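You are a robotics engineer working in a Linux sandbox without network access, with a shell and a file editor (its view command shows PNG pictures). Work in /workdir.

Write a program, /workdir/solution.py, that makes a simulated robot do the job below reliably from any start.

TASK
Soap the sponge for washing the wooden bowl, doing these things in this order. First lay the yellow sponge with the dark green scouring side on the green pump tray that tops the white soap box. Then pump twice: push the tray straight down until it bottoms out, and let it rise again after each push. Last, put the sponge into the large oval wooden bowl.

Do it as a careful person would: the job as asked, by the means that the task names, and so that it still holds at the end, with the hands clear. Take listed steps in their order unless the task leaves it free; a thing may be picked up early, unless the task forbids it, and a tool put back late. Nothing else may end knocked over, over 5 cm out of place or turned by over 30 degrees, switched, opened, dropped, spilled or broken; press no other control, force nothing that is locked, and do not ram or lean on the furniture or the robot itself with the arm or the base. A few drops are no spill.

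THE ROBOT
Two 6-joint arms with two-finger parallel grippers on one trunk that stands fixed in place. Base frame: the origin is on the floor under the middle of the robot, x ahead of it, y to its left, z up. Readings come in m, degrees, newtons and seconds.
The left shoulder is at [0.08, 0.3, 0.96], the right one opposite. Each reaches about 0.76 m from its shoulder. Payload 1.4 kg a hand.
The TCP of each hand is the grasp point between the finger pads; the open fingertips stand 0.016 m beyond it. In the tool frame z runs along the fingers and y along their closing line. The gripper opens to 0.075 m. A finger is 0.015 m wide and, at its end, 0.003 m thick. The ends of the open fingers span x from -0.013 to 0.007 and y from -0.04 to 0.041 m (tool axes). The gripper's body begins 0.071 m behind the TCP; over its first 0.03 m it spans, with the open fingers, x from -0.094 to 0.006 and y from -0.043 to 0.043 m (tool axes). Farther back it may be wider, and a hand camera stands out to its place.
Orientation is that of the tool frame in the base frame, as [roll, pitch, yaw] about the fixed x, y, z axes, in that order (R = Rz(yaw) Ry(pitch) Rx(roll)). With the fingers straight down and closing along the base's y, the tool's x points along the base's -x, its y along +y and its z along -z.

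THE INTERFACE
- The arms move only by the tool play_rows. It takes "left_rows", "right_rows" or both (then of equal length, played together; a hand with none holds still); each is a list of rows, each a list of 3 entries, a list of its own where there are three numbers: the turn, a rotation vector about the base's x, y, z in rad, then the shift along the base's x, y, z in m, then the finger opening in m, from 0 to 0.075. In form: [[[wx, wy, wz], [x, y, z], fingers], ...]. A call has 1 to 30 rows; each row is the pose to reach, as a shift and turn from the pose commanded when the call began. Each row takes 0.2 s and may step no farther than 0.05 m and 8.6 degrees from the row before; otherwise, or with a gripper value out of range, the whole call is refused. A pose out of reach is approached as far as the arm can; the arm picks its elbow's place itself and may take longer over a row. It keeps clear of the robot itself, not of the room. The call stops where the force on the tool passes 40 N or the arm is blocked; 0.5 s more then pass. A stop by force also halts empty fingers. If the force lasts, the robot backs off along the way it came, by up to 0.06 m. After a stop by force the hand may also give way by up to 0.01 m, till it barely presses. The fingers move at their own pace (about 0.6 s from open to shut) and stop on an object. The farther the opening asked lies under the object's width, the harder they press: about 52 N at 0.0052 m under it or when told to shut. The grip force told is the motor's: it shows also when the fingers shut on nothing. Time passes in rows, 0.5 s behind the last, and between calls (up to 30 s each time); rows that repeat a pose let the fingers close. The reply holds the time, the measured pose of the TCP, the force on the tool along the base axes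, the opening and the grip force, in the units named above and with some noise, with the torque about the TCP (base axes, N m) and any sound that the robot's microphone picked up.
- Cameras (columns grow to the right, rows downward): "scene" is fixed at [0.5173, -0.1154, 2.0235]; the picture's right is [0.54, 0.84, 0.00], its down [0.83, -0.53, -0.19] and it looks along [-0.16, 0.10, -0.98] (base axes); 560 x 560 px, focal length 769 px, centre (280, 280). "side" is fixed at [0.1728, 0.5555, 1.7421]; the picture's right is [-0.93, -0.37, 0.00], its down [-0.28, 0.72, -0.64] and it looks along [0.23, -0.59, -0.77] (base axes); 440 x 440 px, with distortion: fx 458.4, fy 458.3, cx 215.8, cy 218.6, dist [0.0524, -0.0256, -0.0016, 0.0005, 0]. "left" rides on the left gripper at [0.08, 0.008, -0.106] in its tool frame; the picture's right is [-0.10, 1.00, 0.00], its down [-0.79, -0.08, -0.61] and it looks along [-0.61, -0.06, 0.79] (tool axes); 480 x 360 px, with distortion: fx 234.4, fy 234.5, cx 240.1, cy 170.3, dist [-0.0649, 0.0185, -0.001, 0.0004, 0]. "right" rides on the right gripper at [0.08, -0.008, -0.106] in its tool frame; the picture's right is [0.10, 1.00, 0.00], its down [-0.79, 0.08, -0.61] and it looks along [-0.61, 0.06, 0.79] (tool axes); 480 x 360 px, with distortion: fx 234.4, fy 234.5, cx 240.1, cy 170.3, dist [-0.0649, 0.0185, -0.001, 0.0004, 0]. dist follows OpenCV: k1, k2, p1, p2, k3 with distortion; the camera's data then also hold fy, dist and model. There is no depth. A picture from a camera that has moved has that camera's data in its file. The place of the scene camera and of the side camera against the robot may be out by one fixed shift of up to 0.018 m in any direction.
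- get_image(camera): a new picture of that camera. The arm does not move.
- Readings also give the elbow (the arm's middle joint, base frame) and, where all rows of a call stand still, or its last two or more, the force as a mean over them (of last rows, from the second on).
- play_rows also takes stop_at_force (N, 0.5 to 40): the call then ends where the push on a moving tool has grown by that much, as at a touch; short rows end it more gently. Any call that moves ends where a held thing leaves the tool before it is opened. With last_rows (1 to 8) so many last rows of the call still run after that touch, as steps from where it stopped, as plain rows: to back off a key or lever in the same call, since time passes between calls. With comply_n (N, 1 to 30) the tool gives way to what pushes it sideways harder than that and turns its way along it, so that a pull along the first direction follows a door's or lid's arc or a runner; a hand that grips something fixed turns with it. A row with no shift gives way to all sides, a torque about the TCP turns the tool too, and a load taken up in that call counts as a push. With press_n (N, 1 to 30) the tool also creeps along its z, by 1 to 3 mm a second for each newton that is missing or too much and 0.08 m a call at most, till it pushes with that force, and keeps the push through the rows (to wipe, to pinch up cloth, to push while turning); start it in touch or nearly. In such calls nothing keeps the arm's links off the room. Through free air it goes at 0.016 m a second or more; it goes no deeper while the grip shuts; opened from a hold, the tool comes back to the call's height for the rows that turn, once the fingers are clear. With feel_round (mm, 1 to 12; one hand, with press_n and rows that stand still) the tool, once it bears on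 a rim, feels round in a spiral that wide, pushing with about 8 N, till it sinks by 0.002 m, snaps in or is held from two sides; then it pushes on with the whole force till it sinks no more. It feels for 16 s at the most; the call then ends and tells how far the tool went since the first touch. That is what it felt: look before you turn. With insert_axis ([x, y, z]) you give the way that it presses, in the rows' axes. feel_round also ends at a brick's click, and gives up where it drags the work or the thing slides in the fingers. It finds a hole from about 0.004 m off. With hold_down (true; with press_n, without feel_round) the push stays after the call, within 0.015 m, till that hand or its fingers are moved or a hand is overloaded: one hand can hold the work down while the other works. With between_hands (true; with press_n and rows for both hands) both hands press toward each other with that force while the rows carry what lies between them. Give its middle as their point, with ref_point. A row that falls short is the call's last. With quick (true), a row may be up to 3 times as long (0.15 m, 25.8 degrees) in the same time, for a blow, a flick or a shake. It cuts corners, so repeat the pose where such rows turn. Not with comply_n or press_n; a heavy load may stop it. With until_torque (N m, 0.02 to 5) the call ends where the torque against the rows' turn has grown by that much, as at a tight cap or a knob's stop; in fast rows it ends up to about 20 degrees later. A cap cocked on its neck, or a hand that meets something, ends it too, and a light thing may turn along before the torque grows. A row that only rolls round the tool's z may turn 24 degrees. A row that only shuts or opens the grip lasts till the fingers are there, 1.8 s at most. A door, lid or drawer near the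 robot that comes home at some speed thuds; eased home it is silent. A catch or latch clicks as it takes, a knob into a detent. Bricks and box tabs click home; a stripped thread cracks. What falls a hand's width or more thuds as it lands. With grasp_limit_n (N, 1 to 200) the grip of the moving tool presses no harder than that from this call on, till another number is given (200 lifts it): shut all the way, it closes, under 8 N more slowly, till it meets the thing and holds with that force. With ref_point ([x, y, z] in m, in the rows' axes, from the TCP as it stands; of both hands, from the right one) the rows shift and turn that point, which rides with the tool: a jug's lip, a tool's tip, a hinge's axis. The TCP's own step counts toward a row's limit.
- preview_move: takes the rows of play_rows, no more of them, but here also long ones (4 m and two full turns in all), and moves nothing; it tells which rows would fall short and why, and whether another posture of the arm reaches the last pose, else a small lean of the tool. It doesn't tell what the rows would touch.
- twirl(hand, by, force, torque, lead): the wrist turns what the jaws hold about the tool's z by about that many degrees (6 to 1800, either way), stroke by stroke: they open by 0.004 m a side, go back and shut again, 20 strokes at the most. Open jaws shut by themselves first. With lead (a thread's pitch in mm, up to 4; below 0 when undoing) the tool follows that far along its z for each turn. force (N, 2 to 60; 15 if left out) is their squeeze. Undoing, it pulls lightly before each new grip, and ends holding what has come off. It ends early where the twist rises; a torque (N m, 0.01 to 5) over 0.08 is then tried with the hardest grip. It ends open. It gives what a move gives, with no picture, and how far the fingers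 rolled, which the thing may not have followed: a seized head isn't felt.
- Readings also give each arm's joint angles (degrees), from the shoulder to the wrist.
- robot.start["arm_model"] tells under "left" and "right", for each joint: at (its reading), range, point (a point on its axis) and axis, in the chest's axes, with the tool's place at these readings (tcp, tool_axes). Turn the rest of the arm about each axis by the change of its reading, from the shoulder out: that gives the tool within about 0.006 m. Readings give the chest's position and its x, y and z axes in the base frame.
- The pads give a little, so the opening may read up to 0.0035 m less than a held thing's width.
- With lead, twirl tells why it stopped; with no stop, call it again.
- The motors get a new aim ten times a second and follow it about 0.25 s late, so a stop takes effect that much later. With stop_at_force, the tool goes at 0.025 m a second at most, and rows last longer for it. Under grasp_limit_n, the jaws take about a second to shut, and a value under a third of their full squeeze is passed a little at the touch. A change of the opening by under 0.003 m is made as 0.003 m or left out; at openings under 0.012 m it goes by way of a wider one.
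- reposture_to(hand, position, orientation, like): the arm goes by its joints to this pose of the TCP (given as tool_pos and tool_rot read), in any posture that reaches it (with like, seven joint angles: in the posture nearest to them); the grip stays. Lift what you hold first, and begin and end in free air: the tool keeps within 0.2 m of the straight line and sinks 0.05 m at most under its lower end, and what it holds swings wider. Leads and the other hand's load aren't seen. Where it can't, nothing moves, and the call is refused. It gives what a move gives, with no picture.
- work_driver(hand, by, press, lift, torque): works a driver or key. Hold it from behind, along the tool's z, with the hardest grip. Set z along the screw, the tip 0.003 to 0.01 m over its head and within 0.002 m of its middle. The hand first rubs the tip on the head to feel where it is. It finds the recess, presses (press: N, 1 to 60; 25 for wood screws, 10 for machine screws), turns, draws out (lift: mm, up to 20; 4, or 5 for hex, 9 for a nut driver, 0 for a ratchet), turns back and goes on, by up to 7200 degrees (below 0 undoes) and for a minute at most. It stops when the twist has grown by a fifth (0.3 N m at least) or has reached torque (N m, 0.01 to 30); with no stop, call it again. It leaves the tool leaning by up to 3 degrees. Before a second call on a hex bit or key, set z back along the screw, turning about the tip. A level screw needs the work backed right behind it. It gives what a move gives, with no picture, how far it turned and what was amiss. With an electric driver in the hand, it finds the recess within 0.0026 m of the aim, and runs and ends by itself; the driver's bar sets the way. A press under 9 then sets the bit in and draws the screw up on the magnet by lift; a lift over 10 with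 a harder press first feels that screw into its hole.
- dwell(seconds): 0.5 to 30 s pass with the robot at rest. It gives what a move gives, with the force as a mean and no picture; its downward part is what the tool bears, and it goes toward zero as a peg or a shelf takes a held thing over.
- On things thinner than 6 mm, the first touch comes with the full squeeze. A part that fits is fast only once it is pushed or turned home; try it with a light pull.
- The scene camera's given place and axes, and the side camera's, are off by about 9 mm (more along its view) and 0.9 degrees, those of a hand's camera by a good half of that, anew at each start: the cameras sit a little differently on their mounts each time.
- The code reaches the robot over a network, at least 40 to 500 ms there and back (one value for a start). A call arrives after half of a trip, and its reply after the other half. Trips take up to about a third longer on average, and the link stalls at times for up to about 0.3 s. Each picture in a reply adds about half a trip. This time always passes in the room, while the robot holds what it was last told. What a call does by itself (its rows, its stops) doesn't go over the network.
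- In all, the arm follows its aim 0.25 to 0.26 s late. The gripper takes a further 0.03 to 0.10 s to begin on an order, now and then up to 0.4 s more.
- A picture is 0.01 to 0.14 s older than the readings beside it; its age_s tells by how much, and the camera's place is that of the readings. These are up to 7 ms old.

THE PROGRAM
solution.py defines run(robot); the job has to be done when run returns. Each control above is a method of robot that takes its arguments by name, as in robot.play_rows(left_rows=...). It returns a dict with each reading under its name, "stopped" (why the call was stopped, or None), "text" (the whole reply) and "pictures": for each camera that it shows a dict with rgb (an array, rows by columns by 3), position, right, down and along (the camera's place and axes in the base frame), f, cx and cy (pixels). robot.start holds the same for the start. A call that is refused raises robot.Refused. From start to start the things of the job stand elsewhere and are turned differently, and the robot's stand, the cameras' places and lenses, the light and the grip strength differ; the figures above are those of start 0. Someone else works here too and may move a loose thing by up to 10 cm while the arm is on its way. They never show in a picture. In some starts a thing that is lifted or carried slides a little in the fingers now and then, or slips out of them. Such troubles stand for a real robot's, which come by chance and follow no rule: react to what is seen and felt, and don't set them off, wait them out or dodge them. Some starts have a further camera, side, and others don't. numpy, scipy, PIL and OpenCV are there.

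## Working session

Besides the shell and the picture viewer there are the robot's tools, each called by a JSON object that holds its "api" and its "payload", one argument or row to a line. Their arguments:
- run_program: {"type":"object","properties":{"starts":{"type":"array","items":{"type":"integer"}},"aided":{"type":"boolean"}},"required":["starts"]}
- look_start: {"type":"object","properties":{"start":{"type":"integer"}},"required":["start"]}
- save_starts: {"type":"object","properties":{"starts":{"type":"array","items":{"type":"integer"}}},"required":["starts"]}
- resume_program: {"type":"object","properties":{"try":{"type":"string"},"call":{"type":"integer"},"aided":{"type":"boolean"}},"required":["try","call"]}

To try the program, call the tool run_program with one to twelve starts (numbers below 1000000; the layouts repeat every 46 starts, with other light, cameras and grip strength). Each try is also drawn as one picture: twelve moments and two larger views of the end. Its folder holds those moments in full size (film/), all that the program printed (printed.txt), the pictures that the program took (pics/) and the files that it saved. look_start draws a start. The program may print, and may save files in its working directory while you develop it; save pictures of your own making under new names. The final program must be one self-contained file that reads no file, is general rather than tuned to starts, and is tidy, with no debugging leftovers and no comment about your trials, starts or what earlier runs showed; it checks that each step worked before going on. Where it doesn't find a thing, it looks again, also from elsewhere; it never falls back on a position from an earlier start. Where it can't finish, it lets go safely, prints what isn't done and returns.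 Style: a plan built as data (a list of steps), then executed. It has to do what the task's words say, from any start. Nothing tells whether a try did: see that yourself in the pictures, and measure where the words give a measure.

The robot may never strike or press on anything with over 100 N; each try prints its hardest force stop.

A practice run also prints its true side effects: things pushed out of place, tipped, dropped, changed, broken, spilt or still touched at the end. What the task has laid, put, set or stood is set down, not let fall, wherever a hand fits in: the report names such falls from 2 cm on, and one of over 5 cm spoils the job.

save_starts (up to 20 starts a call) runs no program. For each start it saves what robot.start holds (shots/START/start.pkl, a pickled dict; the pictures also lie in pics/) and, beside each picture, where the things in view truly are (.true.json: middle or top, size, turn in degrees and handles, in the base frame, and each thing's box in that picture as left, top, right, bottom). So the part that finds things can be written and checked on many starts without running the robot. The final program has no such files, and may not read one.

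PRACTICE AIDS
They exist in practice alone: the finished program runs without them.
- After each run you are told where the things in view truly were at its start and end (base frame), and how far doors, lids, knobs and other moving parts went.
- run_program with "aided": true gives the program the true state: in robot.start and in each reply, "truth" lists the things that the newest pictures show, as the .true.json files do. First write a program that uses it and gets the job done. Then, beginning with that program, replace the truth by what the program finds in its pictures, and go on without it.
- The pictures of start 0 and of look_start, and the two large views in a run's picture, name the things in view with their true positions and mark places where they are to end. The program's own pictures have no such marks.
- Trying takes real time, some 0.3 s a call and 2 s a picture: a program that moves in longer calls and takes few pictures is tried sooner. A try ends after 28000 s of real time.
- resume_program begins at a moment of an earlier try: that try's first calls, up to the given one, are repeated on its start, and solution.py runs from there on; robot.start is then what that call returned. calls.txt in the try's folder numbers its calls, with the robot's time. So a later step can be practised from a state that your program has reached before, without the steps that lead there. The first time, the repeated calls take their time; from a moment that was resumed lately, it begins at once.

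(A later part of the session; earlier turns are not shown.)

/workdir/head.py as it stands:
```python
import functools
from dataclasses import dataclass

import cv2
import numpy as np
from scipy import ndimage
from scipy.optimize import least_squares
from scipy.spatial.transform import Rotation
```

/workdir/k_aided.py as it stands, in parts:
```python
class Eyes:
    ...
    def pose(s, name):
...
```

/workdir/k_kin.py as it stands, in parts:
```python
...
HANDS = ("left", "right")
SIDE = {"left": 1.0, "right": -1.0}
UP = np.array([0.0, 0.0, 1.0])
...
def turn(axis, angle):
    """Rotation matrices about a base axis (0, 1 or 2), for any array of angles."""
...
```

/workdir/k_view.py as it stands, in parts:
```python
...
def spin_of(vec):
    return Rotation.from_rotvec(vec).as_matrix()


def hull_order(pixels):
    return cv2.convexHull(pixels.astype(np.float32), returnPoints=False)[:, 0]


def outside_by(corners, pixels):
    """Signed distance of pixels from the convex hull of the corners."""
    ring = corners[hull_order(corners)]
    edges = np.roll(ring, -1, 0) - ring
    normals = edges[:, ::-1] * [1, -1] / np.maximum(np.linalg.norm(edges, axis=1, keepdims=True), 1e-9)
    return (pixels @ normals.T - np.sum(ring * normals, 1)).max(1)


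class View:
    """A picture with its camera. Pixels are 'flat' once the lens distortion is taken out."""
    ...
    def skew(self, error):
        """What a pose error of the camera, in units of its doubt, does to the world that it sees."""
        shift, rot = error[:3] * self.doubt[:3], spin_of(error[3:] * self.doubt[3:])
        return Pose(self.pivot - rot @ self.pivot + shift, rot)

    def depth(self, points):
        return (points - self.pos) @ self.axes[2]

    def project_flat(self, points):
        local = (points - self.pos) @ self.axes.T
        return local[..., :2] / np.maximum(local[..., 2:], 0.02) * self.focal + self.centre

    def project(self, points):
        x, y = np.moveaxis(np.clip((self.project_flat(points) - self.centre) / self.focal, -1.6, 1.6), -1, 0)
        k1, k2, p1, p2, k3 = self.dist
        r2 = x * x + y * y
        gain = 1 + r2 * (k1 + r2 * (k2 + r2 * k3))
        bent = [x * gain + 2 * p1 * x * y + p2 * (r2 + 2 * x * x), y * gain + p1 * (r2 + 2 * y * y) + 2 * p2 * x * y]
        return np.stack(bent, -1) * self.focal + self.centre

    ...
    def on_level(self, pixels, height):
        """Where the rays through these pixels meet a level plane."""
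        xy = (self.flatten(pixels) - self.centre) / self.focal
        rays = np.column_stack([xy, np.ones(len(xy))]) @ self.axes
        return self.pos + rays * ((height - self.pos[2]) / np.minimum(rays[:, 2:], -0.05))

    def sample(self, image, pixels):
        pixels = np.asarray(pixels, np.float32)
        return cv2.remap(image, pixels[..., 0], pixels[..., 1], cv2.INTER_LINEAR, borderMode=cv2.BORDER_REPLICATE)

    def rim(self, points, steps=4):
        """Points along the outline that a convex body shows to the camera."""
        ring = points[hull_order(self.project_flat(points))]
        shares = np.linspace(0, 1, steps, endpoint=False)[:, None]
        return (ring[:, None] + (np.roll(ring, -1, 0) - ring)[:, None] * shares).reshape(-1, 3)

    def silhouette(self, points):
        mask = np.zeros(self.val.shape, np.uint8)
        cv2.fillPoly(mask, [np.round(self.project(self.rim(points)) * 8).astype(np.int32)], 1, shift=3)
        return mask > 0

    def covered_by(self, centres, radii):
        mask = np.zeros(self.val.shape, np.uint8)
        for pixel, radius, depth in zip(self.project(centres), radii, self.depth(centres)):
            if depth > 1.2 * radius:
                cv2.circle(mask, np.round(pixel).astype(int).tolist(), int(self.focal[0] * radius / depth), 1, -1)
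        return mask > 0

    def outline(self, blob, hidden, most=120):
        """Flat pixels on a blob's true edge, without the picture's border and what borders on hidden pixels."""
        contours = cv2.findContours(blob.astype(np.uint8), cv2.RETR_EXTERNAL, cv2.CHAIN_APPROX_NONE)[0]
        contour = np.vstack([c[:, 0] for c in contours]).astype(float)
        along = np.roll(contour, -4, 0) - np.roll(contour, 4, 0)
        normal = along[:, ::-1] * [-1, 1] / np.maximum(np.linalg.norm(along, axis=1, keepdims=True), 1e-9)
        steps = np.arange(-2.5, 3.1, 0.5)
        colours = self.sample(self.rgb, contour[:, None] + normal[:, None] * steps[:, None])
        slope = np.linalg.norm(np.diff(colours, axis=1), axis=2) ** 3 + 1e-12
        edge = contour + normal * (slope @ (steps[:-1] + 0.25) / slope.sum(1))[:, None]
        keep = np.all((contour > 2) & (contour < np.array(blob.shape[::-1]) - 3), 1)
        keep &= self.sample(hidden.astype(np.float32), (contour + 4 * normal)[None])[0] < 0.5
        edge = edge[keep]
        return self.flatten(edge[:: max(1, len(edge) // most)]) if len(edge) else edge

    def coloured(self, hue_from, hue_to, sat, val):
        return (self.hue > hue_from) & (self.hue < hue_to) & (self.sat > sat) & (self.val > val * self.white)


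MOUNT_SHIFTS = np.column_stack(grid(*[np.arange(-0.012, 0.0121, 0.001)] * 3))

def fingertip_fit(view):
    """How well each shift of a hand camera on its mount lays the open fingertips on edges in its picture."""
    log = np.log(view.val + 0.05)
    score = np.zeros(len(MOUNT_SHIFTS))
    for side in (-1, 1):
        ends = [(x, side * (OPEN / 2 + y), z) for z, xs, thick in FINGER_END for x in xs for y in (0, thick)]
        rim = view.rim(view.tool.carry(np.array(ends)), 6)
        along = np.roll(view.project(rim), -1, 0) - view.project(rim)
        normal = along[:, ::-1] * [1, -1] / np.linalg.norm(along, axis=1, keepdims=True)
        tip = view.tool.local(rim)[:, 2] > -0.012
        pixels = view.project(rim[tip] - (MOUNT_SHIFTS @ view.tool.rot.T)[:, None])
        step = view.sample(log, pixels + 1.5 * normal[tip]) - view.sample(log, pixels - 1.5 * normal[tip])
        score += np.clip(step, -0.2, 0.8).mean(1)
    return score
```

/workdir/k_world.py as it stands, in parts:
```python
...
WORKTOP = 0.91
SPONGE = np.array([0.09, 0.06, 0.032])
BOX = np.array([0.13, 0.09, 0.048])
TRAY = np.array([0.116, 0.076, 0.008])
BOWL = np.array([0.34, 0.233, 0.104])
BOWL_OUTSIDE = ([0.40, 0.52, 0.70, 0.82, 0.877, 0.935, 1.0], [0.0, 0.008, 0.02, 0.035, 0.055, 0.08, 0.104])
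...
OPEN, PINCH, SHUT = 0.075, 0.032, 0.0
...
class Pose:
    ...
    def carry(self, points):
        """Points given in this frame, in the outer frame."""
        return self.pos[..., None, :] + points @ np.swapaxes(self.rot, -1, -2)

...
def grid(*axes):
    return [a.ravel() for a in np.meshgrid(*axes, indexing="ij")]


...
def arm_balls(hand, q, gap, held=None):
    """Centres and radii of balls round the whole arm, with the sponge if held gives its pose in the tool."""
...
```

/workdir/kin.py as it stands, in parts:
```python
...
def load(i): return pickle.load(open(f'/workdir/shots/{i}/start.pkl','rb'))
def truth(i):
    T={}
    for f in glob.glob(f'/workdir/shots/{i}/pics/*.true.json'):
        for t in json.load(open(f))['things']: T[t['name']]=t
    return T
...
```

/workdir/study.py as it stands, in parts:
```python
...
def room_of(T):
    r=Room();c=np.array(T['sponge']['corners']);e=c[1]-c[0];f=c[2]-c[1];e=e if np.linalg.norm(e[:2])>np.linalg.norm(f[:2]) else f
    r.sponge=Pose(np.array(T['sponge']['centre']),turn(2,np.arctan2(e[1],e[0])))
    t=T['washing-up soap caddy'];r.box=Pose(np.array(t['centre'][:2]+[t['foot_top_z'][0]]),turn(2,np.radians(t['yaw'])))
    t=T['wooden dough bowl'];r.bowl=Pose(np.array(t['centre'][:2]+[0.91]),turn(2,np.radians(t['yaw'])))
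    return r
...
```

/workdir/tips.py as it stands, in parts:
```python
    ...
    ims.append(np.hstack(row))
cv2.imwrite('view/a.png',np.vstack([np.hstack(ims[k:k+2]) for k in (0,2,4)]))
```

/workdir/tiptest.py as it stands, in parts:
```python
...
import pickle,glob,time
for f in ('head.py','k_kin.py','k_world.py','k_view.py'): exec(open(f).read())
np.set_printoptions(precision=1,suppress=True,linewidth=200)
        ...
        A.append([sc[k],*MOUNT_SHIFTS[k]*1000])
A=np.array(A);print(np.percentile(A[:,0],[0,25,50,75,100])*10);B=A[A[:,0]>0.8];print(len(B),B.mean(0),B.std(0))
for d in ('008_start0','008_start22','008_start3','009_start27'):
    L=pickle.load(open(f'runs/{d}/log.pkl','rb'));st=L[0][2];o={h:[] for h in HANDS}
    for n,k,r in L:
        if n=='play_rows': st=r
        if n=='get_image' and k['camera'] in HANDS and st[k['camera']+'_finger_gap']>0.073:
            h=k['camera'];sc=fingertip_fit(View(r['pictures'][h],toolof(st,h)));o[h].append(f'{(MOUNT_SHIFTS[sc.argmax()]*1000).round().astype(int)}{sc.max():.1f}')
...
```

```bash
cd /workdir && python - <<'E'
s=open('k_view.py').read()
s=s.replace("np.arange(-0.012, 0.0121, 0.001)","np.arange(-0.015, 0.0151, 0.00125)").replace("log = np.log(view.val + 0.05)","light = np.sqrt(view.val)").replace("view.sample(log,","view.sample(light,").replace("np.clip(step, -0.2, 0.8)","np.clip(step, -0.05, 0.3)")
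s=s.replace("(OPEN / 2 + y)","(OPEN / 2 + 0.0005 + y)")
open('k_view.py','w').write(s)
E
sed -i 's/A\[:,0\]>0.8/A[:,0]>0.3/' tiptest.py; python tiptest.py | tail -12
cat > k_see.py <<'E'
# ---------------------------------------------------------------- finding things
def slab(size, middle=0.0):
    """Points on a block with rounded edges."""
    round_, up = grid(np.radians([0, 45, 90]), np.radians([0, 45, 90]))
    radii = np.array([0.005, 0.005, 0.002])
    corner = size / 2 - radii + radii * np.column_stack([np.cos(up) * np.cos(round_), np.cos(up) * np.sin(round_), np.sin(up)])
    signs = np.column_stack(grid([-1, 1], [-1, 1], [-1, 1]))
    return np.unique((signs[:, None] * corner).reshape(-1, 3).round(6), axis=0) + middle * UP


def bowl_shell():
    ring, angle = grid(np.arange(len(BOWL_OUTSIDE[0])), np.radians(np.arange(0, 360, 10)))
    reach, height = np.array(BOWL_OUTSIDE)[:, ring]
    return np.column_stack([reach * BOWL[0] / 2 * np.cos(angle), reach * BOWL[1] / 2 * np.sin(angle), height])


SHAPES = {"pad": slab(SPONGE * [1, 1, 0.25], SPONGE[2] * 0.375), "sponge": slab(SPONGE),
          "tray": slab(TRAY, BOX[2] - TRAY[2] / 2), "bowl": bowl_shell()}
SHOWN_BY = {"sponge": ("pad", "sponge"), "box": ("tray",), "bowl": ("bowl",)}


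def masks(view, shape, soaped):
    """Masks, by several thresholds, in one of which the shape should stand out. Soap turns the sponge pale green."""
    green = view.coloured(70, 175, 0.15, 0.08)
    red = view.rgb[..., 0] / view.white
    if shape == "bowl":
        return [view.coloured(26, 44, sat, 0.42) for sat in (0.5, 0.6, 0.68)]
    if shape == "tray":
        return [green & (red > level) for level in (0.17, 0.26, 0.34)]
    if soaped:
        pale = view.rgb[..., 0] / (view.rgb[..., 1] + 1e-3)
        return [green & (pale > level) & (red > 0.17) for level in (0.45, 0.56, 0.6, 0.64, 0.68, 0.72)] * (shape == "sponge")
    pads = [green & (red < level) for level in (0.2, 0.28, 0.4, 1.0)]
    return pads if shape == "pad" else [pad | view.coloured(40, 100, sat, 0.2) for pad, sat in zip(pads, (0.45, 0.55, 0.5))]


def blobs(view, shape, soaped, rest):
    """Patches of the shape's colour over the worktop that have about its size."""
    found = []
    size = np.ptp(SHAPES[shape], axis=0)
    for mask in masks(view, shape, soaped):
        width = 3 if view.tool is None else 5
        mask = cv2.morphologyEx(mask.astype(np.uint8), cv2.MORPH_OPEN, np.ones((width, width), np.uint8))
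        count, labels, stats, middles = cv2.connectedComponentsWithStats(mask, connectivity=4)
        for label in range(1, count):
            area = stats[label, cv2.CC_STAT_AREA]
            place = view.on_level(middles[label], rest + SHAPES[shape][:, 2].mean())[0]
            share = area * (view.depth(place) / view.focal[0]) ** 2 / (size[0] * size[1])
            if area > 60 and 0.04 < share < 2.5 and 0.2 < place[0] < 1.1 and -0.7 < place[1] < 0.6:
                blob = labels == label
                if all(np.sum(blob ^ other) > 0.04 * area for other, _ in found):
                    found.append((blob, place))
    return found


@dataclass
class Sighting:
    view: View
    thing: str
    shape: str
    edge: np.ndarray
    pose: Pose = None
    skew: Pose = None
    merit: float = 0.0


def adjust(sightings, guesses, doubt=(0.08, 0.08, 0.002, 0.015, 0.015, 1.0)):
    """Poses of the things and skews of the views that best explain the outlines, and what is left unexplained."""
    views = list({id(s.view): s.view for s in sightings}.values())

    def unpack(x):
        x = x.reshape(-1, 6)
        steps = dict(zip(guesses, x * doubt))
        poses = {name: Pose(pose.pos + steps[name][:3], spin_of(steps[name][3:]) @ pose.rot) for name, pose in guesses.items()}
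        return poses, {id(view): view.skew(error) for view, error in zip(views, x[len(guesses):])}

    def residuals(x):
        poses, skews = unpack(x)
        parts = [x]
        for s in sightings:
            off = outside_by(s.view.project_flat((skews[id(s.view)] @ poses[s.thing]).carry(SHAPES[s.shape])), s.edge)
            blur = 0.8 + 0.006 * np.ptp(s.edge, axis=0).max()
            parts.append(np.sign(off) * np.sqrt(np.log1p((off / blur) ** 2) * 60 / max(len(off), 60)))
        return np.concatenate(parts)

    fit = least_squares(residuals, np.zeros(6 * (len(guesses) + len(views))), ftol=1e-3, xtol=1e-3, max_nfev=30)
    return *unpack(fit.x), fit.fun


def sightings_in(view, thing, stances, soaped=False, hidden=False, near=None):
    """The best explanation of each patch that may show the thing, lying in one of the stances (poses over the origin)."""
    found = []
    hidden = view.hidden | hidden
    if thing == "bowl":
        hidden = hidden | ((view.val < 0.55 * view.white) & (view.sat < 0.55))
    for shape in SHOWN_BY[thing]:
        for stance in stances:
            for blob, place in blobs(view, shape, soaped, stance.pos[2]):
                sighting = Sighting(view, thing, shape, view.outline(blob, hidden))
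                if len(sighting.edge) < 25 or (near and np.linalg.norm((place - near.pos)[:2]) > 0.2):
                    continue
                guesses = [Pose(place * [1, 1, 0], turn(2, yaw)) @ stance for yaw in np.radians(np.arange(0, 180, 15))]
                guesses += [near] if near else []
                misses = [np.abs(outside_by(view.project_flat(g.carry(SHAPES[shape])), sighting.edge)).mean() for g in guesses]
                poses, skews, left = adjust([sighting], {thing: guesses[np.argmin(misses)]})
                sighting.pose, sighting.skew = poses[thing], skews[id(view)]
                whole = view.silhouette((sighting.skew @ sighting.pose).carry(SHAPES[shape]))
                overlap = np.sum(blob & whole) / np.sum(blob | (whole & ~hidden))
                share = min(np.sum(blob) / (np.sum(whole) + 1), 1)
                sighting.merit = overlap ** 3 * share ** 0.3 * np.exp(-np.sum(left ** 2) / 100)
                found.append(sighting)
    return sorted(found, key=lambda s: -s.merit)
E
cat > seetest.py <<'E'
from kin import load,truth
import time,sys,json,pickle
for f in ('head.py','k_kin.py','k_world.py','k_view.py','k_see.py'): exec(open(f).read())
from study import room_of
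np.set_printoptions(precision=1,suppress=True,linewidth=200)
ST={'sponge':[Pose(UP*0.926,np.eye(3))],'box':[Pose(UP*0.91,np.eye(3))],'bowl':[Pose(UP*0.91,np.eye(3))]}
def toolof(s,h): return Pose(np.array(s[h+'_tool_pos']),Rotation.from_euler('xyz',s[h+'_tool_rot'],degrees=True).as_matrix())
def jointsof(s,h): return np.radians(np.delete(s[h+"_joint angles"],2)-[0,0,0,0,90,0])*[-SIDE[h],1,1,1,-SIDE[h],-SIDE[h]]
if __name__=='__main__':
  for i in range(int(sys.argv[1]),int(sys.argv[2])):
    s=load(i);r=room_of(truth(i));o=f'{i:2d}';t=time.time()
    for c in ('scene','side'):
        v=View(s['pictures'][c])
        for h in HANDS:
            ce,ra=arm_balls(h,jointsof(s,h),OPEN);v.hidden|=v.covered_by(ce,ra+0.015)
        for n in ST:
            f=sightings_in(v,n,ST[n]);T=getattr(r,n)
            if not f: o+=' |      none        ';continue
            d=np.linalg.norm((f[0].pose.pos-T.pos)[:2]);a=(np.degrees(f[0].pose.yaw-T.yaw)+90)%180-90
            bad=max([x.merit for x in f if np.linalg.norm((x.pose.pos-T.pos)[:2])>0.06],default=0)
            o+=' | %3.0f %3.0f %.2f %.2f%s'%(d*1000,a,f[0].merit,bad,'*' if d>0.045 or abs(a)>10 else ' ')
    print(o,'%.1fs'%(time.time()-t),flush=True)
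E
export OMP_NUM_THREADS=1; (python seetest.py 0 15 > /tmp/a.txt & python seetest.py 15 30 > /tmp/b.txt; wait); cat /tmp/a.txt /tmp/b.txt
```

```text
51 left [ 1.2  1.2 -1.3] [ 1.   1.3 -1.4] 0.51 0.08s
59 left [ 1.2 -0.   6.2] [0.8 0.  6.1] 0.54 0.10s
[0.9 1.2 1.7 4.3 5.8]
40 [ 0.5 -1.4  0.4  1.2] [0.1 4.2 3.7 4.1]
008_start0 left
008_start0 right [  5   2 -15]0.3 [  2   1 -10]0.3 [-8 -3  5]0.2 [-6 -3  6]0.2 [  2   1 -10]0.2 [-5 -3  2]0.5 [-5 -3  2]0.5 [-5 -3  2]0.5
008_start22 left [-1  5  1]0.5 [-1  6  1]0.6 [11  5 15]0.2 [-1  5  1]0.3 [-1  5  1]0.5
008_start22 right [-4  5  0]0.6 [-4  6  0]0.6 [-5  6  2]0.4
008_start3 left
008_start3 right [-4  1 -4]0.4 [-5  1 -3]0.5 [-5  1 -1]0.5
009_start27 left [-8  1  9]0.5 [-6  1  9]0.5 [-8  1  9]0.3 [-8  0 10]0.3 [-8  0 10]0.4
009_start27 right [ 6  7 -4]0.5 [ 5  7 -3]0.5 [15 -4  1]0.2 [ 15 -15   5]0.0 [ 6  7 -4]0.5
 0 |  26   1 0.69 0.02  |  36   0 0.76 0.00  |  77 -49 0.29 0.29* |  21  -0 0.74 0.09  |  31  -1 0.67 0.00  |  55  60 0.26 0.03* 1.2s
 1 |  25   0 0.82 0.07  |  33  -0 0.77 0.00  |  38   0 0.29 0.00  |  32  -1 0.72 0.04  |  25   0 0.72 0.00  |  11  -0 0.83 0.00  1.0s
 2 |  54   0 0.65 0.33* |  38  -0 0.70 0.01  |  48 -21 0.05 0.00* |  28   1 0.65 0.09  |  11  -0 0.69 0.00  |  11   5 0.81 0.02  1.2s
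 3 |  27   0 0.69 0.02  |  30   0 0.64 0.00  |   5   1 0.73 0.03  |  52   1 0.70 0.05* |  66   0 0.71 0.71* |  17   2 0.38 0.04  1.1s
 4 |  12  -0 0.80 0.02  |  19  -0 0.75 0.00  |   4  -1 0.55 0.00  |  38  -0 0.76 0.56  |  15  -0 0.77 0.20  |  33 -11 0.34 0.02* 1.2s
 5 |   6   1 0.65 0.07  |  10   1 0.72 0.43  |   5   1 0.00 0.00  |  30   1 0.65 0.16  |  10   1 0.65 0.41  |   4  -1 0.67 0.00  1.1s
 6 |  25  -1 0.61 0.03  |  30  -1 0.72 0.49  |  92  39 0.11 0.11* |  34   0 0.76 0.50  |  47   1 0.63 0.00* |  11   3 0.37 0.09  1.4s
 7 |  26   1 0.68 0.06  |  24  -1 0.71 0.00  |  16  -3 0.16 0.02  |  39   2 0.73 0.34  |  20   1 0.79 0.00  |  14 -68 0.28 0.15* 1.1s
 8 |   4  -1 0.75 0.03  |  21   0 0.69 0.00  |  12   2 0.21 0.01  |  32  -0 0.78 0.16  |  36  -1 0.86 0.17  |  11  -1 0.52 0.12  1.0s
 9 |  30   1 0.70 0.31  |  28   0 0.70 0.00  |  13   2 0.66 0.11  |  19  -1 0.90 0.08  |  77  -2 0.62 0.62* |      none         0.8s
10 |   7   0 0.76 0.02  |  12   0 0.73 0.00  |  16   1 0.81 0.00  |  50   0 0.74 0.10* |  58   1 0.76 0.00* |  17  -1 0.85 0.07  1.3s
11 |  19   2 0.72 0.02  |  26   2 0.73 0.00  |  34   3 0.17 0.00  |  53  -0 0.79 0.15* |  17   1 0.68 0.00  |  12   2 0.67 0.11  1.1s
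12 |  17   1 0.81 0.14  |  25   1 0.73 0.03  |  18   4 0.01 0.00  |  50   0 0.73 0.36* |  51   1 0.67 0.02* | 345  45 0.05 0.05* 1.1s
13 |  19   1 0.68 0.02  |  10   1 0.73 0.00  |  40   8 0.01 0.00  |  53  -0 0.73 0.06* |   8  -0 0.75 0.00  |  31   1 0.41 0.00  1.0s
14 |  34  -0 0.71 0.02  |  21   0 0.72 0.00  |  37   0 0.20 0.00  |  50  -0 0.75 0.06* |  13   1 0.77 0.10  |   6  28 0.34 0.12* 1.0s
15 |   4   0 0.74 0.19  |  11   0 0.65 0.22  | 341 -55 0.71 0.71* |  41   1 0.69 0.22  |  54   1 0.64 0.00* |  31  -0 0.81 0.23  1.3s
16 |  21  -0 0.79 0.43  |  23   0 0.69 0.00  |  10   0 0.53 0.00  |  41  -1 0.74 0.14  |  51   1 0.72 0.00* |  25   1 0.77 0.18  1.2s
17 |  44  -0 0.72 0.02  |  30  -0 0.74 0.00  |  56 -89 0.14 0.00* |   7   1 0.62 0.23  |   4  -1 0.62 0.00  |  15  -2 0.85 0.00  1.1s
18 |  10   1 0.61 0.02  |  10   1 0.68 0.00  |  55 -80 0.07 0.04* |  43  -0 0.80 0.04  |  58   0 0.78 0.00* |  18   2 0.81 0.00  0.8s
19 |   8   0 0.76 0.04  |  23  -0 0.71 0.00  |  67  48 0.18 0.18* |  28   0 0.70 0.18  |  20   1 0.65 0.00  |  24   4 0.56 0.21  1.1s
20 |  15   0 0.78 0.08  |  15  -0 0.66 0.00  |  18   1 0.61 0.03  |  30   1 0.46 0.33  |  32   2 0.83 0.00  |  36  15 0.24 0.02* 1.5s
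21 |  28  -1 0.65 0.05  |  43  -1 0.54 0.00  |  39  -8 0.21 0.00  |  46  -0 0.66 0.10* |  32   1 0.77 0.00  |  36  -1 0.58 0.20  1.4s
22 |  46   1 0.71 0.10* |  15   1 0.62 0.00  |  24 -31 0.05 0.02* |  25   2 0.59 0.04  |  28   0 0.62 0.00  |  29  -8 0.36 0.00  1.4s
23 |  31  -1 0.80 0.03  |  21  -1 0.69 0.00  |  24  -2 0.04 0.00  |  39   1 0.79 0.20  |  47   1 0.65 0.00* |   8   2 0.61 0.00  1.1s
24 |  15  -0 0.68 0.19  |  21   0 0.75 0.00  | 273 -27 0.61 0.61* |  57   0 0.76 0.17* |  58   0 0.64 0.00* |  33  -2 0.43 0.25  1.3s
25 |  38   0 0.67 0.31  |  39   2 0.53 0.00  |  31   3 0.68 0.12  |  20  -0 0.79 0.10  |  33  -0 0.82 0.16  |   8  -1 0.62 0.11  1.3s
26 |  34   0 0.77 0.25  |  20   0 0.71 0.00  |   8   6 0.41 0.04  |  55  -1 0.75 0.08* |   8  -0 0.79 0.00  |  26  -3 0.68 0.00  1.0s
27 |  30   0 0.74 0.01  |  23   0 0.63 0.00  |  25  -2 0.04 0.00  |  53  -0 0.76 0.05* |  66   1 0.66 0.66* |  13  -0 0.24 0.06  0.9s
28 |  10  -1 0.76 0.09  |  11  -1 0.74 0.03  |  73  77 0.26 0.26* |  39  -1 0.70 0.11  |  37  -2 0.61 0.00  |   1  -6 0.35 0.00  1.0s
29 |   2   1 0.69 0.09  |  15   1 0.63 0.15  |   5   3 0.00 0.00  |  21   0 0.74 0.30  |  35   0 0.68 0.00  |  26  -3 0.56 0.13  0.8s
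```

```bash
cd /workdir && python - <<'E'
s=open('k_see.py').read()
s=s.replace('''        x = x.reshape(-1, 6)
''','''        x = x[len(sightings):].reshape(-1, 6)
''').replace("for s in sightings:\n            off = outside_by(","for s, halo in zip(sightings, x):\n            off = 1.5 * halo + outside_by(").replace("np.zeros(6 * (len(guesses) + len(views)))","np.zeros(len(sightings) + 6 * (len(guesses) + len(views)))")
open('k_see.py','w').write(s)
E
cat > seeshow.py <<'E'
from seetest import *
def draw(v,found,col=(255,0,255)):
    im=(v.rgb[...,::-1]*255).astype(np.uint8).copy();im[v.hidden]=im[v.hidden]*0.7+np.array([70,0,0])
    for f in found:
        p=v.project(v.rim((f.skew@f.pose).carry(SHAPES[f.shape])));cv2.polylines(im,[p.round().astype(np.int32)],True,col,1)
        for e in v.project(v.pos+np.column_stack([(f.edge-v.centre)/v.focal,np.ones(len(f.edge))])@v.axes).round().astype(int):
            if 0<=e[0]<im.shape[1] and 0<=e[1]<im.shape[0]: cv2.circle(im,tuple(e),1,(255,255,0),-1)
        cv2.putText(im,'%s %.2f'%(f.shape,f.merit),tuple(np.clip(p.mean(0),10,np.array(im.shape[1::-1])-[70,5]).astype(int)),0,0.45,(0,0,255),1)
    return im
def sheet(ims,n,h=400):
    ims=[cv2.resize(i,(int(i.shape[1]*h/i.shape[0]),h),interpolation=cv2.INTER_AREA) for i in ims]
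    rows=[np.hstack(ims[k:k+n]) for k in range(0,len(ims),n)];W=max(r.shape[1] for r in rows)
    cv2.imwrite('view/a.png',np.vstack([np.pad(r,((0,0),(0,W-r.shape[1]),(0,0))) for r in rows]))
if __name__=='__main__':
    ims=[]
    for a in sys.argv[1:]:
        i,c=a.split(':');s=load(int(i));v=View(s['pictures'][c])
        for h in HANDS:
            ce,ra=arm_balls(h,jointsof(s,h),OPEN);v.hidden|=v.covered_by(ce,ra+0.015)
        ims.append(draw(v,sum([sightings_in(v,n,ST[n])[:1] for n in ST],[])))
    sheet(ims,4)
E
export OMP_NUM_THREADS=1; python seeshow.py 15:scene 24:scene 5:scene 9:side 12:side 7:side 13:scene 27:side
```

```text
(no output)
```

View /workdir/view/a.png

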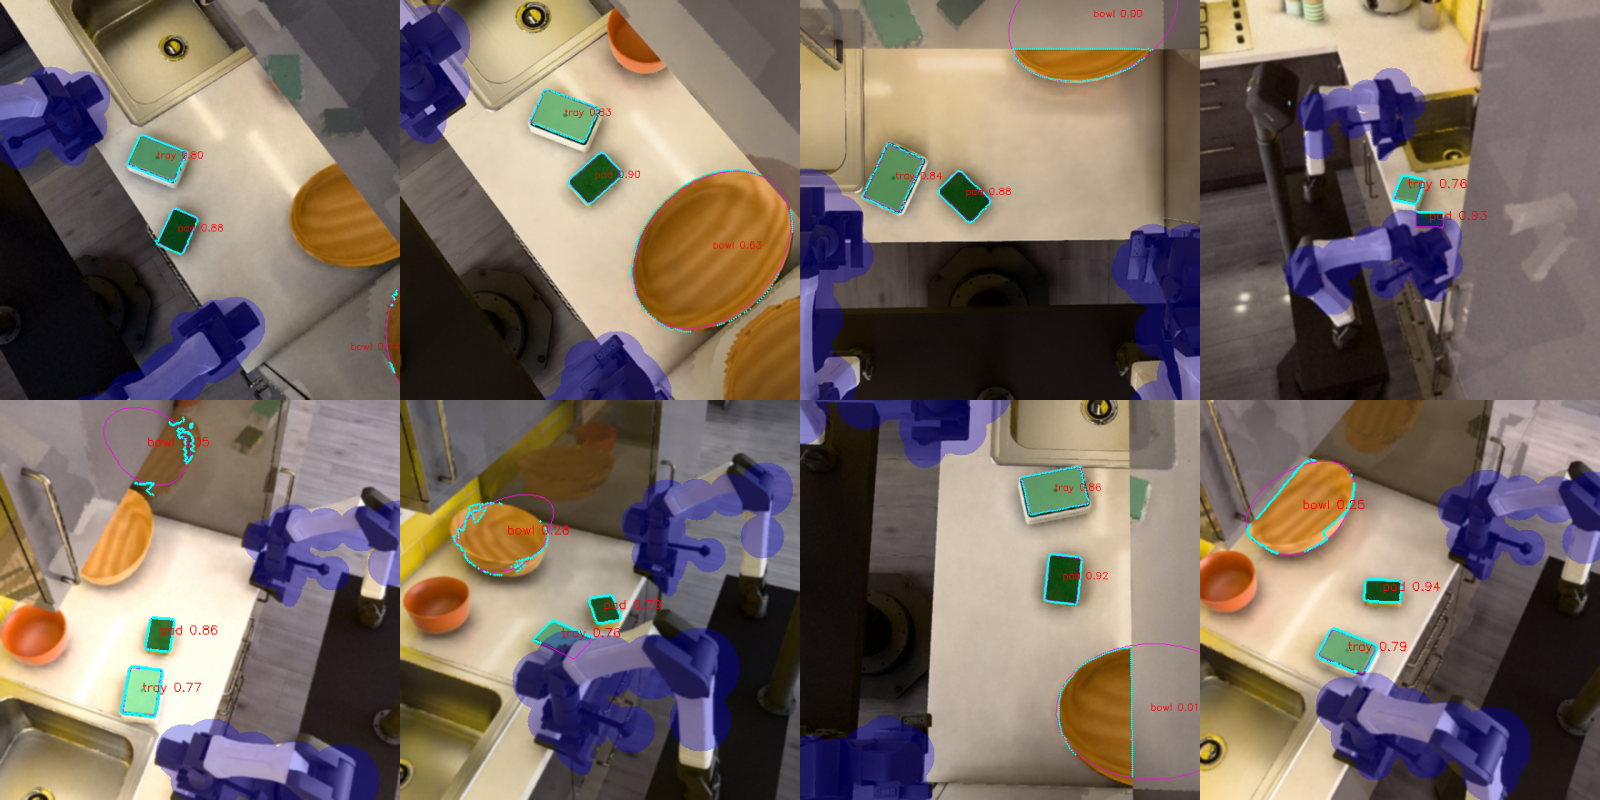

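```bash
cd /workdir && python - <<'E'
s=open('k_view.py').read()
s=s.replace('''        keep &= self.sample(hidden''','''        keep &= outside_by(contour, contour) > -2.5
        keep &= self.sample(hidden''').replace('''"""Flat pixels on a blob's true edge, without the picture's border and what borders on hidden pixels."""''','''"""Flat pixels on a convex blob's edge, without dents, the picture's border and what borders on hidden pixels."""''')
s=s.replace('''    def sample(self''','''    @functools.cached_property
    def ahead(self):
        """For each pixel, how far ahead of the robot it lies at the height of the bowl's rim."""
        rows, columns = np.indices(self.val.shape).reshape(2, -1)
        return self.on_level(np.column_stack([columns, rows]), WORKTOP + BOWL[2])[:, 0].reshape(self.val.shape)

    def sample(self''')
open('k_view.py','w').write(s)
s=open('k_see.py').read()
s=s.replace('''        return [view.coloured(26, 44, sat, 0.42) for sat in (0.5, 0.6, 0.68)]''','''        return [view.coloured(26, *limits) for limits in ((44, 0.6, 0.4), (42, 0.5, 0.5), (39, 0.42, 0.6), (39, 0.66, 0.55))]''')
a=s.index('def adjust');s=s[:a]+'''def adjust(sightings, guesses, doubt=STANDING):
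    """Poses of the things and skews of the views that best explain the outlines, and what is left unexplained."""
    views = list({id(s.view): s.view for s in sightings}.values())

    def unpack(x):
        x = x[len(sightings):].reshape(-1, 6)
        poses = {name: Pose(guesses[name].pos + step[:3], spin_of(step[3:]) @ guesses[name].rot)
                 for name, step in zip(guesses, x * doubt)}
        return poses, {id(view): view.skew(error) for view, error in zip(views, x[len(guesses):])}

    def residuals(x, slack):
        poses, skews = unpack(x)
        parts = [x]
        for s, halo in zip(sightings, x):
            corners = s.view.project_flat((skews[id(s.view)] @ poses[s.thing]).carry(SHAPES[s.shape]))
            off = (outside_by(corners, s.edge) + 1.5 * halo) / (0.8 + 0.006 * np.ptp(s.edge, axis=0).max()) / slack
            parts.append(np.sign(off) * np.sqrt(np.log1p(off ** 2) * 60 / max(len(off), 60)))
        return np.concatenate(parts)

    x = np.zeros(len(sightings) + 6 * (len(guesses) + len(views)))
    for slack in (6, 1):
        x = least_squares(residuals, x, args=(slack,), ftol=3e-3, xtol=1e-3, max_nfev=20).x
    return *unpack(x), np.sum(residuals(x, 1) ** 2)


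def sightings_in(view, thing, stances, soaped=False, near=None, doubt=STANDING):
    """Every patch that may show the thing in one of the stances (poses over the origin), the most telling first."""
    found = []
    for shape, stance in itertools.product(SHOWN_BY[thing], stances):
        for blob, place in blobs(view, shape, soaped, stance.pos[2]):
            if near and np.linalg.norm((place - near.pos)[:2]) > 0.2:
                continue
            hidden = view.hidden & ~blob
            if shape == "tray":
                hidden |= view.coloured(40, 100, 0.5, 0.3)
            if shape == "bowl" and view.tool is None:
                hidden |= view.ahead > view.ahead[blob].max() - 0.012
            sighting = Sighting(view, thing, shape, view.outline(blob, hidden))
            if len(sighting.edge) < 25:
                continue
            guesses = [Pose(place * [1, 1, 0], turn(2, yaw)) @ stance for yaw in np.radians(np.arange(0, 180, 15))]
            guesses += [near] if near else []
            misses = [np.abs(outside_by(view.project_flat(g.carry(SHAPES[shape])), sighting.edge)).mean() for g in guesses]
            poses, skews, unexplained = adjust([sighting], {thing: guesses[np.argmin(misses)]}, doubt)
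            sighting.pose, sighting.skew = poses[thing], skews[id(view)]
            corners = (sighting.skew @ sighting.pose).carry(SHAPES[shape])
            whole = view.silhouette(corners)
            overlap = np.sum(blob & whole) / np.sum(blob | (whole & ~hidden))
            flat = view.project_flat(corners).astype(np.float32)
            share = min(np.sum(blob) / cv2.contourArea(flat[hull_order(flat)]), 1)
            sighting.merit = overlap ** 3 * share ** 0.5 * np.exp(-unexplained / 100)
            if shape == "bowl":
                sighting.merit *= min(np.median(view.val[blob]) / view.white / 0.75, 1) ** 3
            found.append(sighting)
    return sorted(found, key=lambda s: -s.merit)


def agreeing(sightings):
    """Of one thing's sightings, the set from different views that tells the most about one place."""
    def backing(anchor):
        best = {}
        for s in sightings:
            rays = np.array([anchor.pose.pos, (s.skew @ s.pose).pos]) - s.view.pos
            lengths = np.linalg.norm(rays, axis=1)
            apart = np.linalg.norm(rays[0] / lengths[0] - rays[1] / lengths[1])
            if (apart < 2.5 * s.view.doubt[3] + 0.05 / lengths[1] and abs(np.sin(s.pose.yaw - anchor.pose.yaw)) < 0.5
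                    and abs(s.pose.pos[2] - anchor.pose.pos[2]) < 0.008):
                best.setdefault(id(s.view), s)
        return [anchor] + [s for key, s in best.items() if key != id(anchor.view)]

    def weight(group):
        mirrored = np.exp(-(max(-group[0].pose.pos[1] - 0.36, 0) / 0.1) ** 2)
        return sum(s.merit ** 2 for s in group) * mirrored * (1.0 if group[0].view.tool is None else 0.8)

    sightings = sorted((s for s in sightings if s.merit > 0.2), key=lambda s: -s.merit)
    return max(map(backing, sightings), key=weight, default=[])
'''
s=s.replace('''SHOWN_BY =''','''STANDING = np.array([0.08, 0.08, 0.002, 0.015, 0.015, 1.0])
SHOWN_BY =''')
open('k_see.py','w').write(s)
E
sed -i 's/^import functools/import functools\nimport itertools/' head.py
cat > survtest.py <<'E'
from seeshow import *
import glob,os
def mkview(p,c,st):
    v=View(p,toolof(st,c) if c in HANDS else None)
    for h in HANDS:
        ce,ra=arm_balls(h,jointsof(st,h),st[h+'_finger_gap']);v.hidden|=v.covered_by(ce,ra+(0.003 if h==c else 0.015))
    return v
def survey(views):
    groups={n:agreeing(sum([sightings_in(v,n,ST[n]) for v in views],[])) for n in ST}
    groups={n:g for n,g in groups.items() if g}
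    poses,skews,left=adjust(sum(groups.values(),[]),{n:g[0].pose for n,g in groups.items()})
    return groups,poses,skews,left
def report(tag,views,r,names):
    t=time.time();groups,poses,skews,left=survey(views);o=tag
    for n in ST:
        if n not in poses: o+=' |   NONE  ';continue
        T=getattr(r,n);d=np.linalg.norm((poses[n].pos-T.pos)[:2]);a=(np.degrees(poses[n].yaw-T.yaw)+90)%180-90
        o+=' | %3.0f %3.0f%s %-16s'%(d*1000,a,'*' if d>0.035 or abs(a)>8 else ' ',' '.join('%s%d'%(names[views.index(s.view)][:2],s.merit*10) for s in groups[n]))
    print(o,'%.0f %.1fs'%(left,time.time()-t),flush=True)
    return groups
if __name__=='__main__':
  if sys.argv[1]=='runs':
    for d in sys.argv[2:]:
        L=pickle.load(open(d+'/log.pkl','rb'));st=L[0][2];V={}
        for n,k,r in L:
            if n=='play_rows':
                if V: break
                st=r
            if n=='get_image': V[k['camera']]=mkview(r['pictures'][k['camera']],k['camera'],st)
        r=room_of(truth(int(d.split('start')[1])%46))
        report(d[5:],list(V.values()),r,list(V))
        V.pop('side',0);report(d[5:],list(V.values()),r,list(V))
  else:
    for i in range(int(sys.argv[1]),int(sys.argv[2])):
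        s=load(i);report('%2d'%i,[mkview(p,c,s) for c,p in s['pictures'].items()],room_of(truth(i)),list(s['pictures']))
E
export OMP_NUM_THREADS=1; (python survtest.py 0 30 > /tmp/a.txt & python survtest.py runs runs/007* runs/008* runs/009_start27 > /tmp/b.txt; wait); cat /tmp/a.txt /tmp/b.txt
```

```text
 0 |  15   0  sc9 si8          |  15  -0  sc8 si7          |  15   2  si8 sc3          47 1.7s
 1 |   8  -0  si9 sc9          |   6  -0  sc8 si7          |  12   0  si8 sc7          38 1.4s
 2 |  19   0  sc9 si8          |  18  -1  sc8 si7          |  20   1  si8 sc4          46 1.7s
 3 |   7   0  sc9 si8          |   7   0  sc8 si8          |   8   0  sc7              20 1.5s
 4 |   3  -0  sc9 si8 le2      |   3   0  sc8 si7          |   3   1  sc8 si8 ri7      56 2.9s
 5 |   7   1  sc8 si8 le8 ri3  |   8   1  sc8 si6          |   9   2  si7 ri5 sc3      71 2.9s
 6 |  18  -1  si9 sc8 ri2      |  18   0  sc8 si7          |  16  -2  si8 sc4          28 2.1s
 7 |   6   0  sc9 si7          |   3  -1  sc8 si7          |   5   1  si8 sc6          38 1.7s
 8 |   7  -0  sc9 si8 ri2      |   7  -0  sc8 si8          |   7   1  si9 sc6          87 1.6s
 9 |   5   1  si9 sc9 le7 ri5  |   7  -0  sc8 si7 le6      |   5   1  sc5 ri5 le3      73 2.3s
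10 |  11  -0  sc9 si9          |  11   1  sc7 si7          |  15  -2  si8 sc7          47 1.9s
11 |   6   1  sc9 si9          |  10   1  sc8 si6          |   9   2  si8 sc6          55 1.7s
12 |  15   1  sc9 si8 le3      |  11   1  sc8 si7          |  18  -0  si6 sc4          40 1.9s
13 |   9   0  sc9 si8 ri2      |   8   1  sc8 si7 le5      |  14   1  si8 le6 sc2      106 2.8s
14 |  11  -0  sc9 si8          |  10   1  sc8 si8          |  13  -0  si8 sc6          40 1.5s
15 |   9   0  si8 sc8          |   9   0  sc8 si6          |  12   1  si8 sc5          38 1.6s
16 |  20  -0  sc9 si8          |  18   0  sc8 si8          |  19  -0  si7 sc6          29 1.6s
17 |  14  -0  sc9 si6 ri4      |  13  -0  sc8 si7          |  15  -1  sc6 si4          209 1.7s
18 |  16   0  sc8 si8 le5      |  17   0  si8 sc7          |  19   1  si8 sc5          61 1.6s
19 |   6   0  sc8 si8          |   3  -0  sc8 si7          |   9   1  si8 sc7          21 1.3s
20 |   7   0  sc9 si4 le3      |   6   1  si9 sc7          |  10  -0  si8 sc7          62 1.6s
21 |   7  -0  sc9 si8 ri8      |   4   0  si7 sc7 le5      |   5  -2  si5 sc6 le3      106 2.4s
22 |  10   0  sc9 si5 le2      |  12  -0  si8 le8 sc7      |  13  -3  sc5 ri7          555 2.8s
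23 |  10  -0  sc9 si9 le4 ri3  |   9  -0  sc8 si7 le6      |   9  -2  si7 ri6 sc6      631 2.7s
24 |   2  -0  si9 sc8 ri7      |   3   0  sc8 si7 ri4 le2  |   6   1  si7 ri6 sc5 le3  93 3.2s
25 |  14   1  sc8 si8 le5      |  14   1  sc7 si7          |  20   1  si8 sc7          53 2.1s
26 |   9  -0  si9 sc8          |   9   0  sc8 si7          |  12  -2  si8 sc7          33 1.4s
27 |  15   0  si9 sc9          |  17   1  si7 sc7          |  21  -1  si7 sc6          45 1.4s
28 |   5  -1  si9 sc9 le4      |   4  -1  sc8 si7          |   3  -0  si8 ri7 sc5 le3  106 2.5s
29 |   1   1  sc9 si8 ri6 le4  |   3   1  sc8 si7          |   1  -2  sc3 si6 ri5 le4  108 2.3s
007_start22 |   4   0  si9 sc9 ri9 le8  |   5   0  si8 le8 ri8 sc8  |  10  -4  sc5 ri7 le5      76 3.4s
007_start22 |   4   0  sc9 ri9 le8      |   5   0  sc8 le8 ri8      |   6  -4  sc5 ri7 le5      70 2.3s
007_start34 |  10  -0  sc9 ri8 le7      |  10  -0  sc8 si8 ri6 le5  |   9   0  si8 ri7 sc4      440 2.9s
007_start34 |  16   0  sc9 ri8 le7      |  17  -0  sc8 ri6 le5      |  12   1  sc4 ri7          424 2.0s
007_start37 |  14  -0  sc9 le8 ri5      |  14  -0  si8 sc8 le7 ri5  |  14  -0  si8 sc8 ri6      68 2.4s
007_start37 |  14  -0  sc9 le8 ri5      |  14   0  sc8 le7 ri5      |  13   0  sc8 ri6          58 1.8s
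007_start44 |   5   0  ri9 le8          |   4  -0  sc7 ri7          |   2  -0  sc9 ri3 si2      127 3.0s
007_start44 |   8   0  ri9 le8          |   7  -0  sc7 ri7          |   8  -2  sc9 ri3          50 2.3s
008_start0 |   6   0  sc9 si8 ri7 le6  |   7  -0  sc8 le8 ri7 si7  |   7  -0  si8 sc3 ri3      78 2.7s
008_start0 |   4   1  sc9 ri7 le6      |   4  -0  sc8 le8 ri7      |   3   2  sc3 ri3          57 1.8s
008_start22 |   4   0  si9 ri9 sc9 le8  |   5   0  si9 sc8 le8 ri8  |  10  -4  sc5 ri7 le5      72 3.6s
008_start22 |   5   0  sc9 ri9 le8      |   5   0  sc8 le8 ri8      |   5  -3  sc5 ri7 le5      65 2.4s
008_start3 |   5   0  sc8 si8          |   6   1  sc8 si7 le7 ri7  |   4   0  sc7 ri8 le6      60 2.3s
008_start3 |   5   0  sc8              |   6   1  sc8 le7 ri7      |   4   0  sc7 ri8 le6      54 1.6s
009_start27 |   9   1  si9 sc9 ri8 le7  |   9   1  si7 sc7 le7 ri6  |  12  -1  si7 sc6 ri5 le2  88 2.7s
009_start27 |   8   1  sc9 ri8 le7      |   8   1  sc7 le7 ri6      |  11  -1  sc6 ri5 le2      60 1.5s
```

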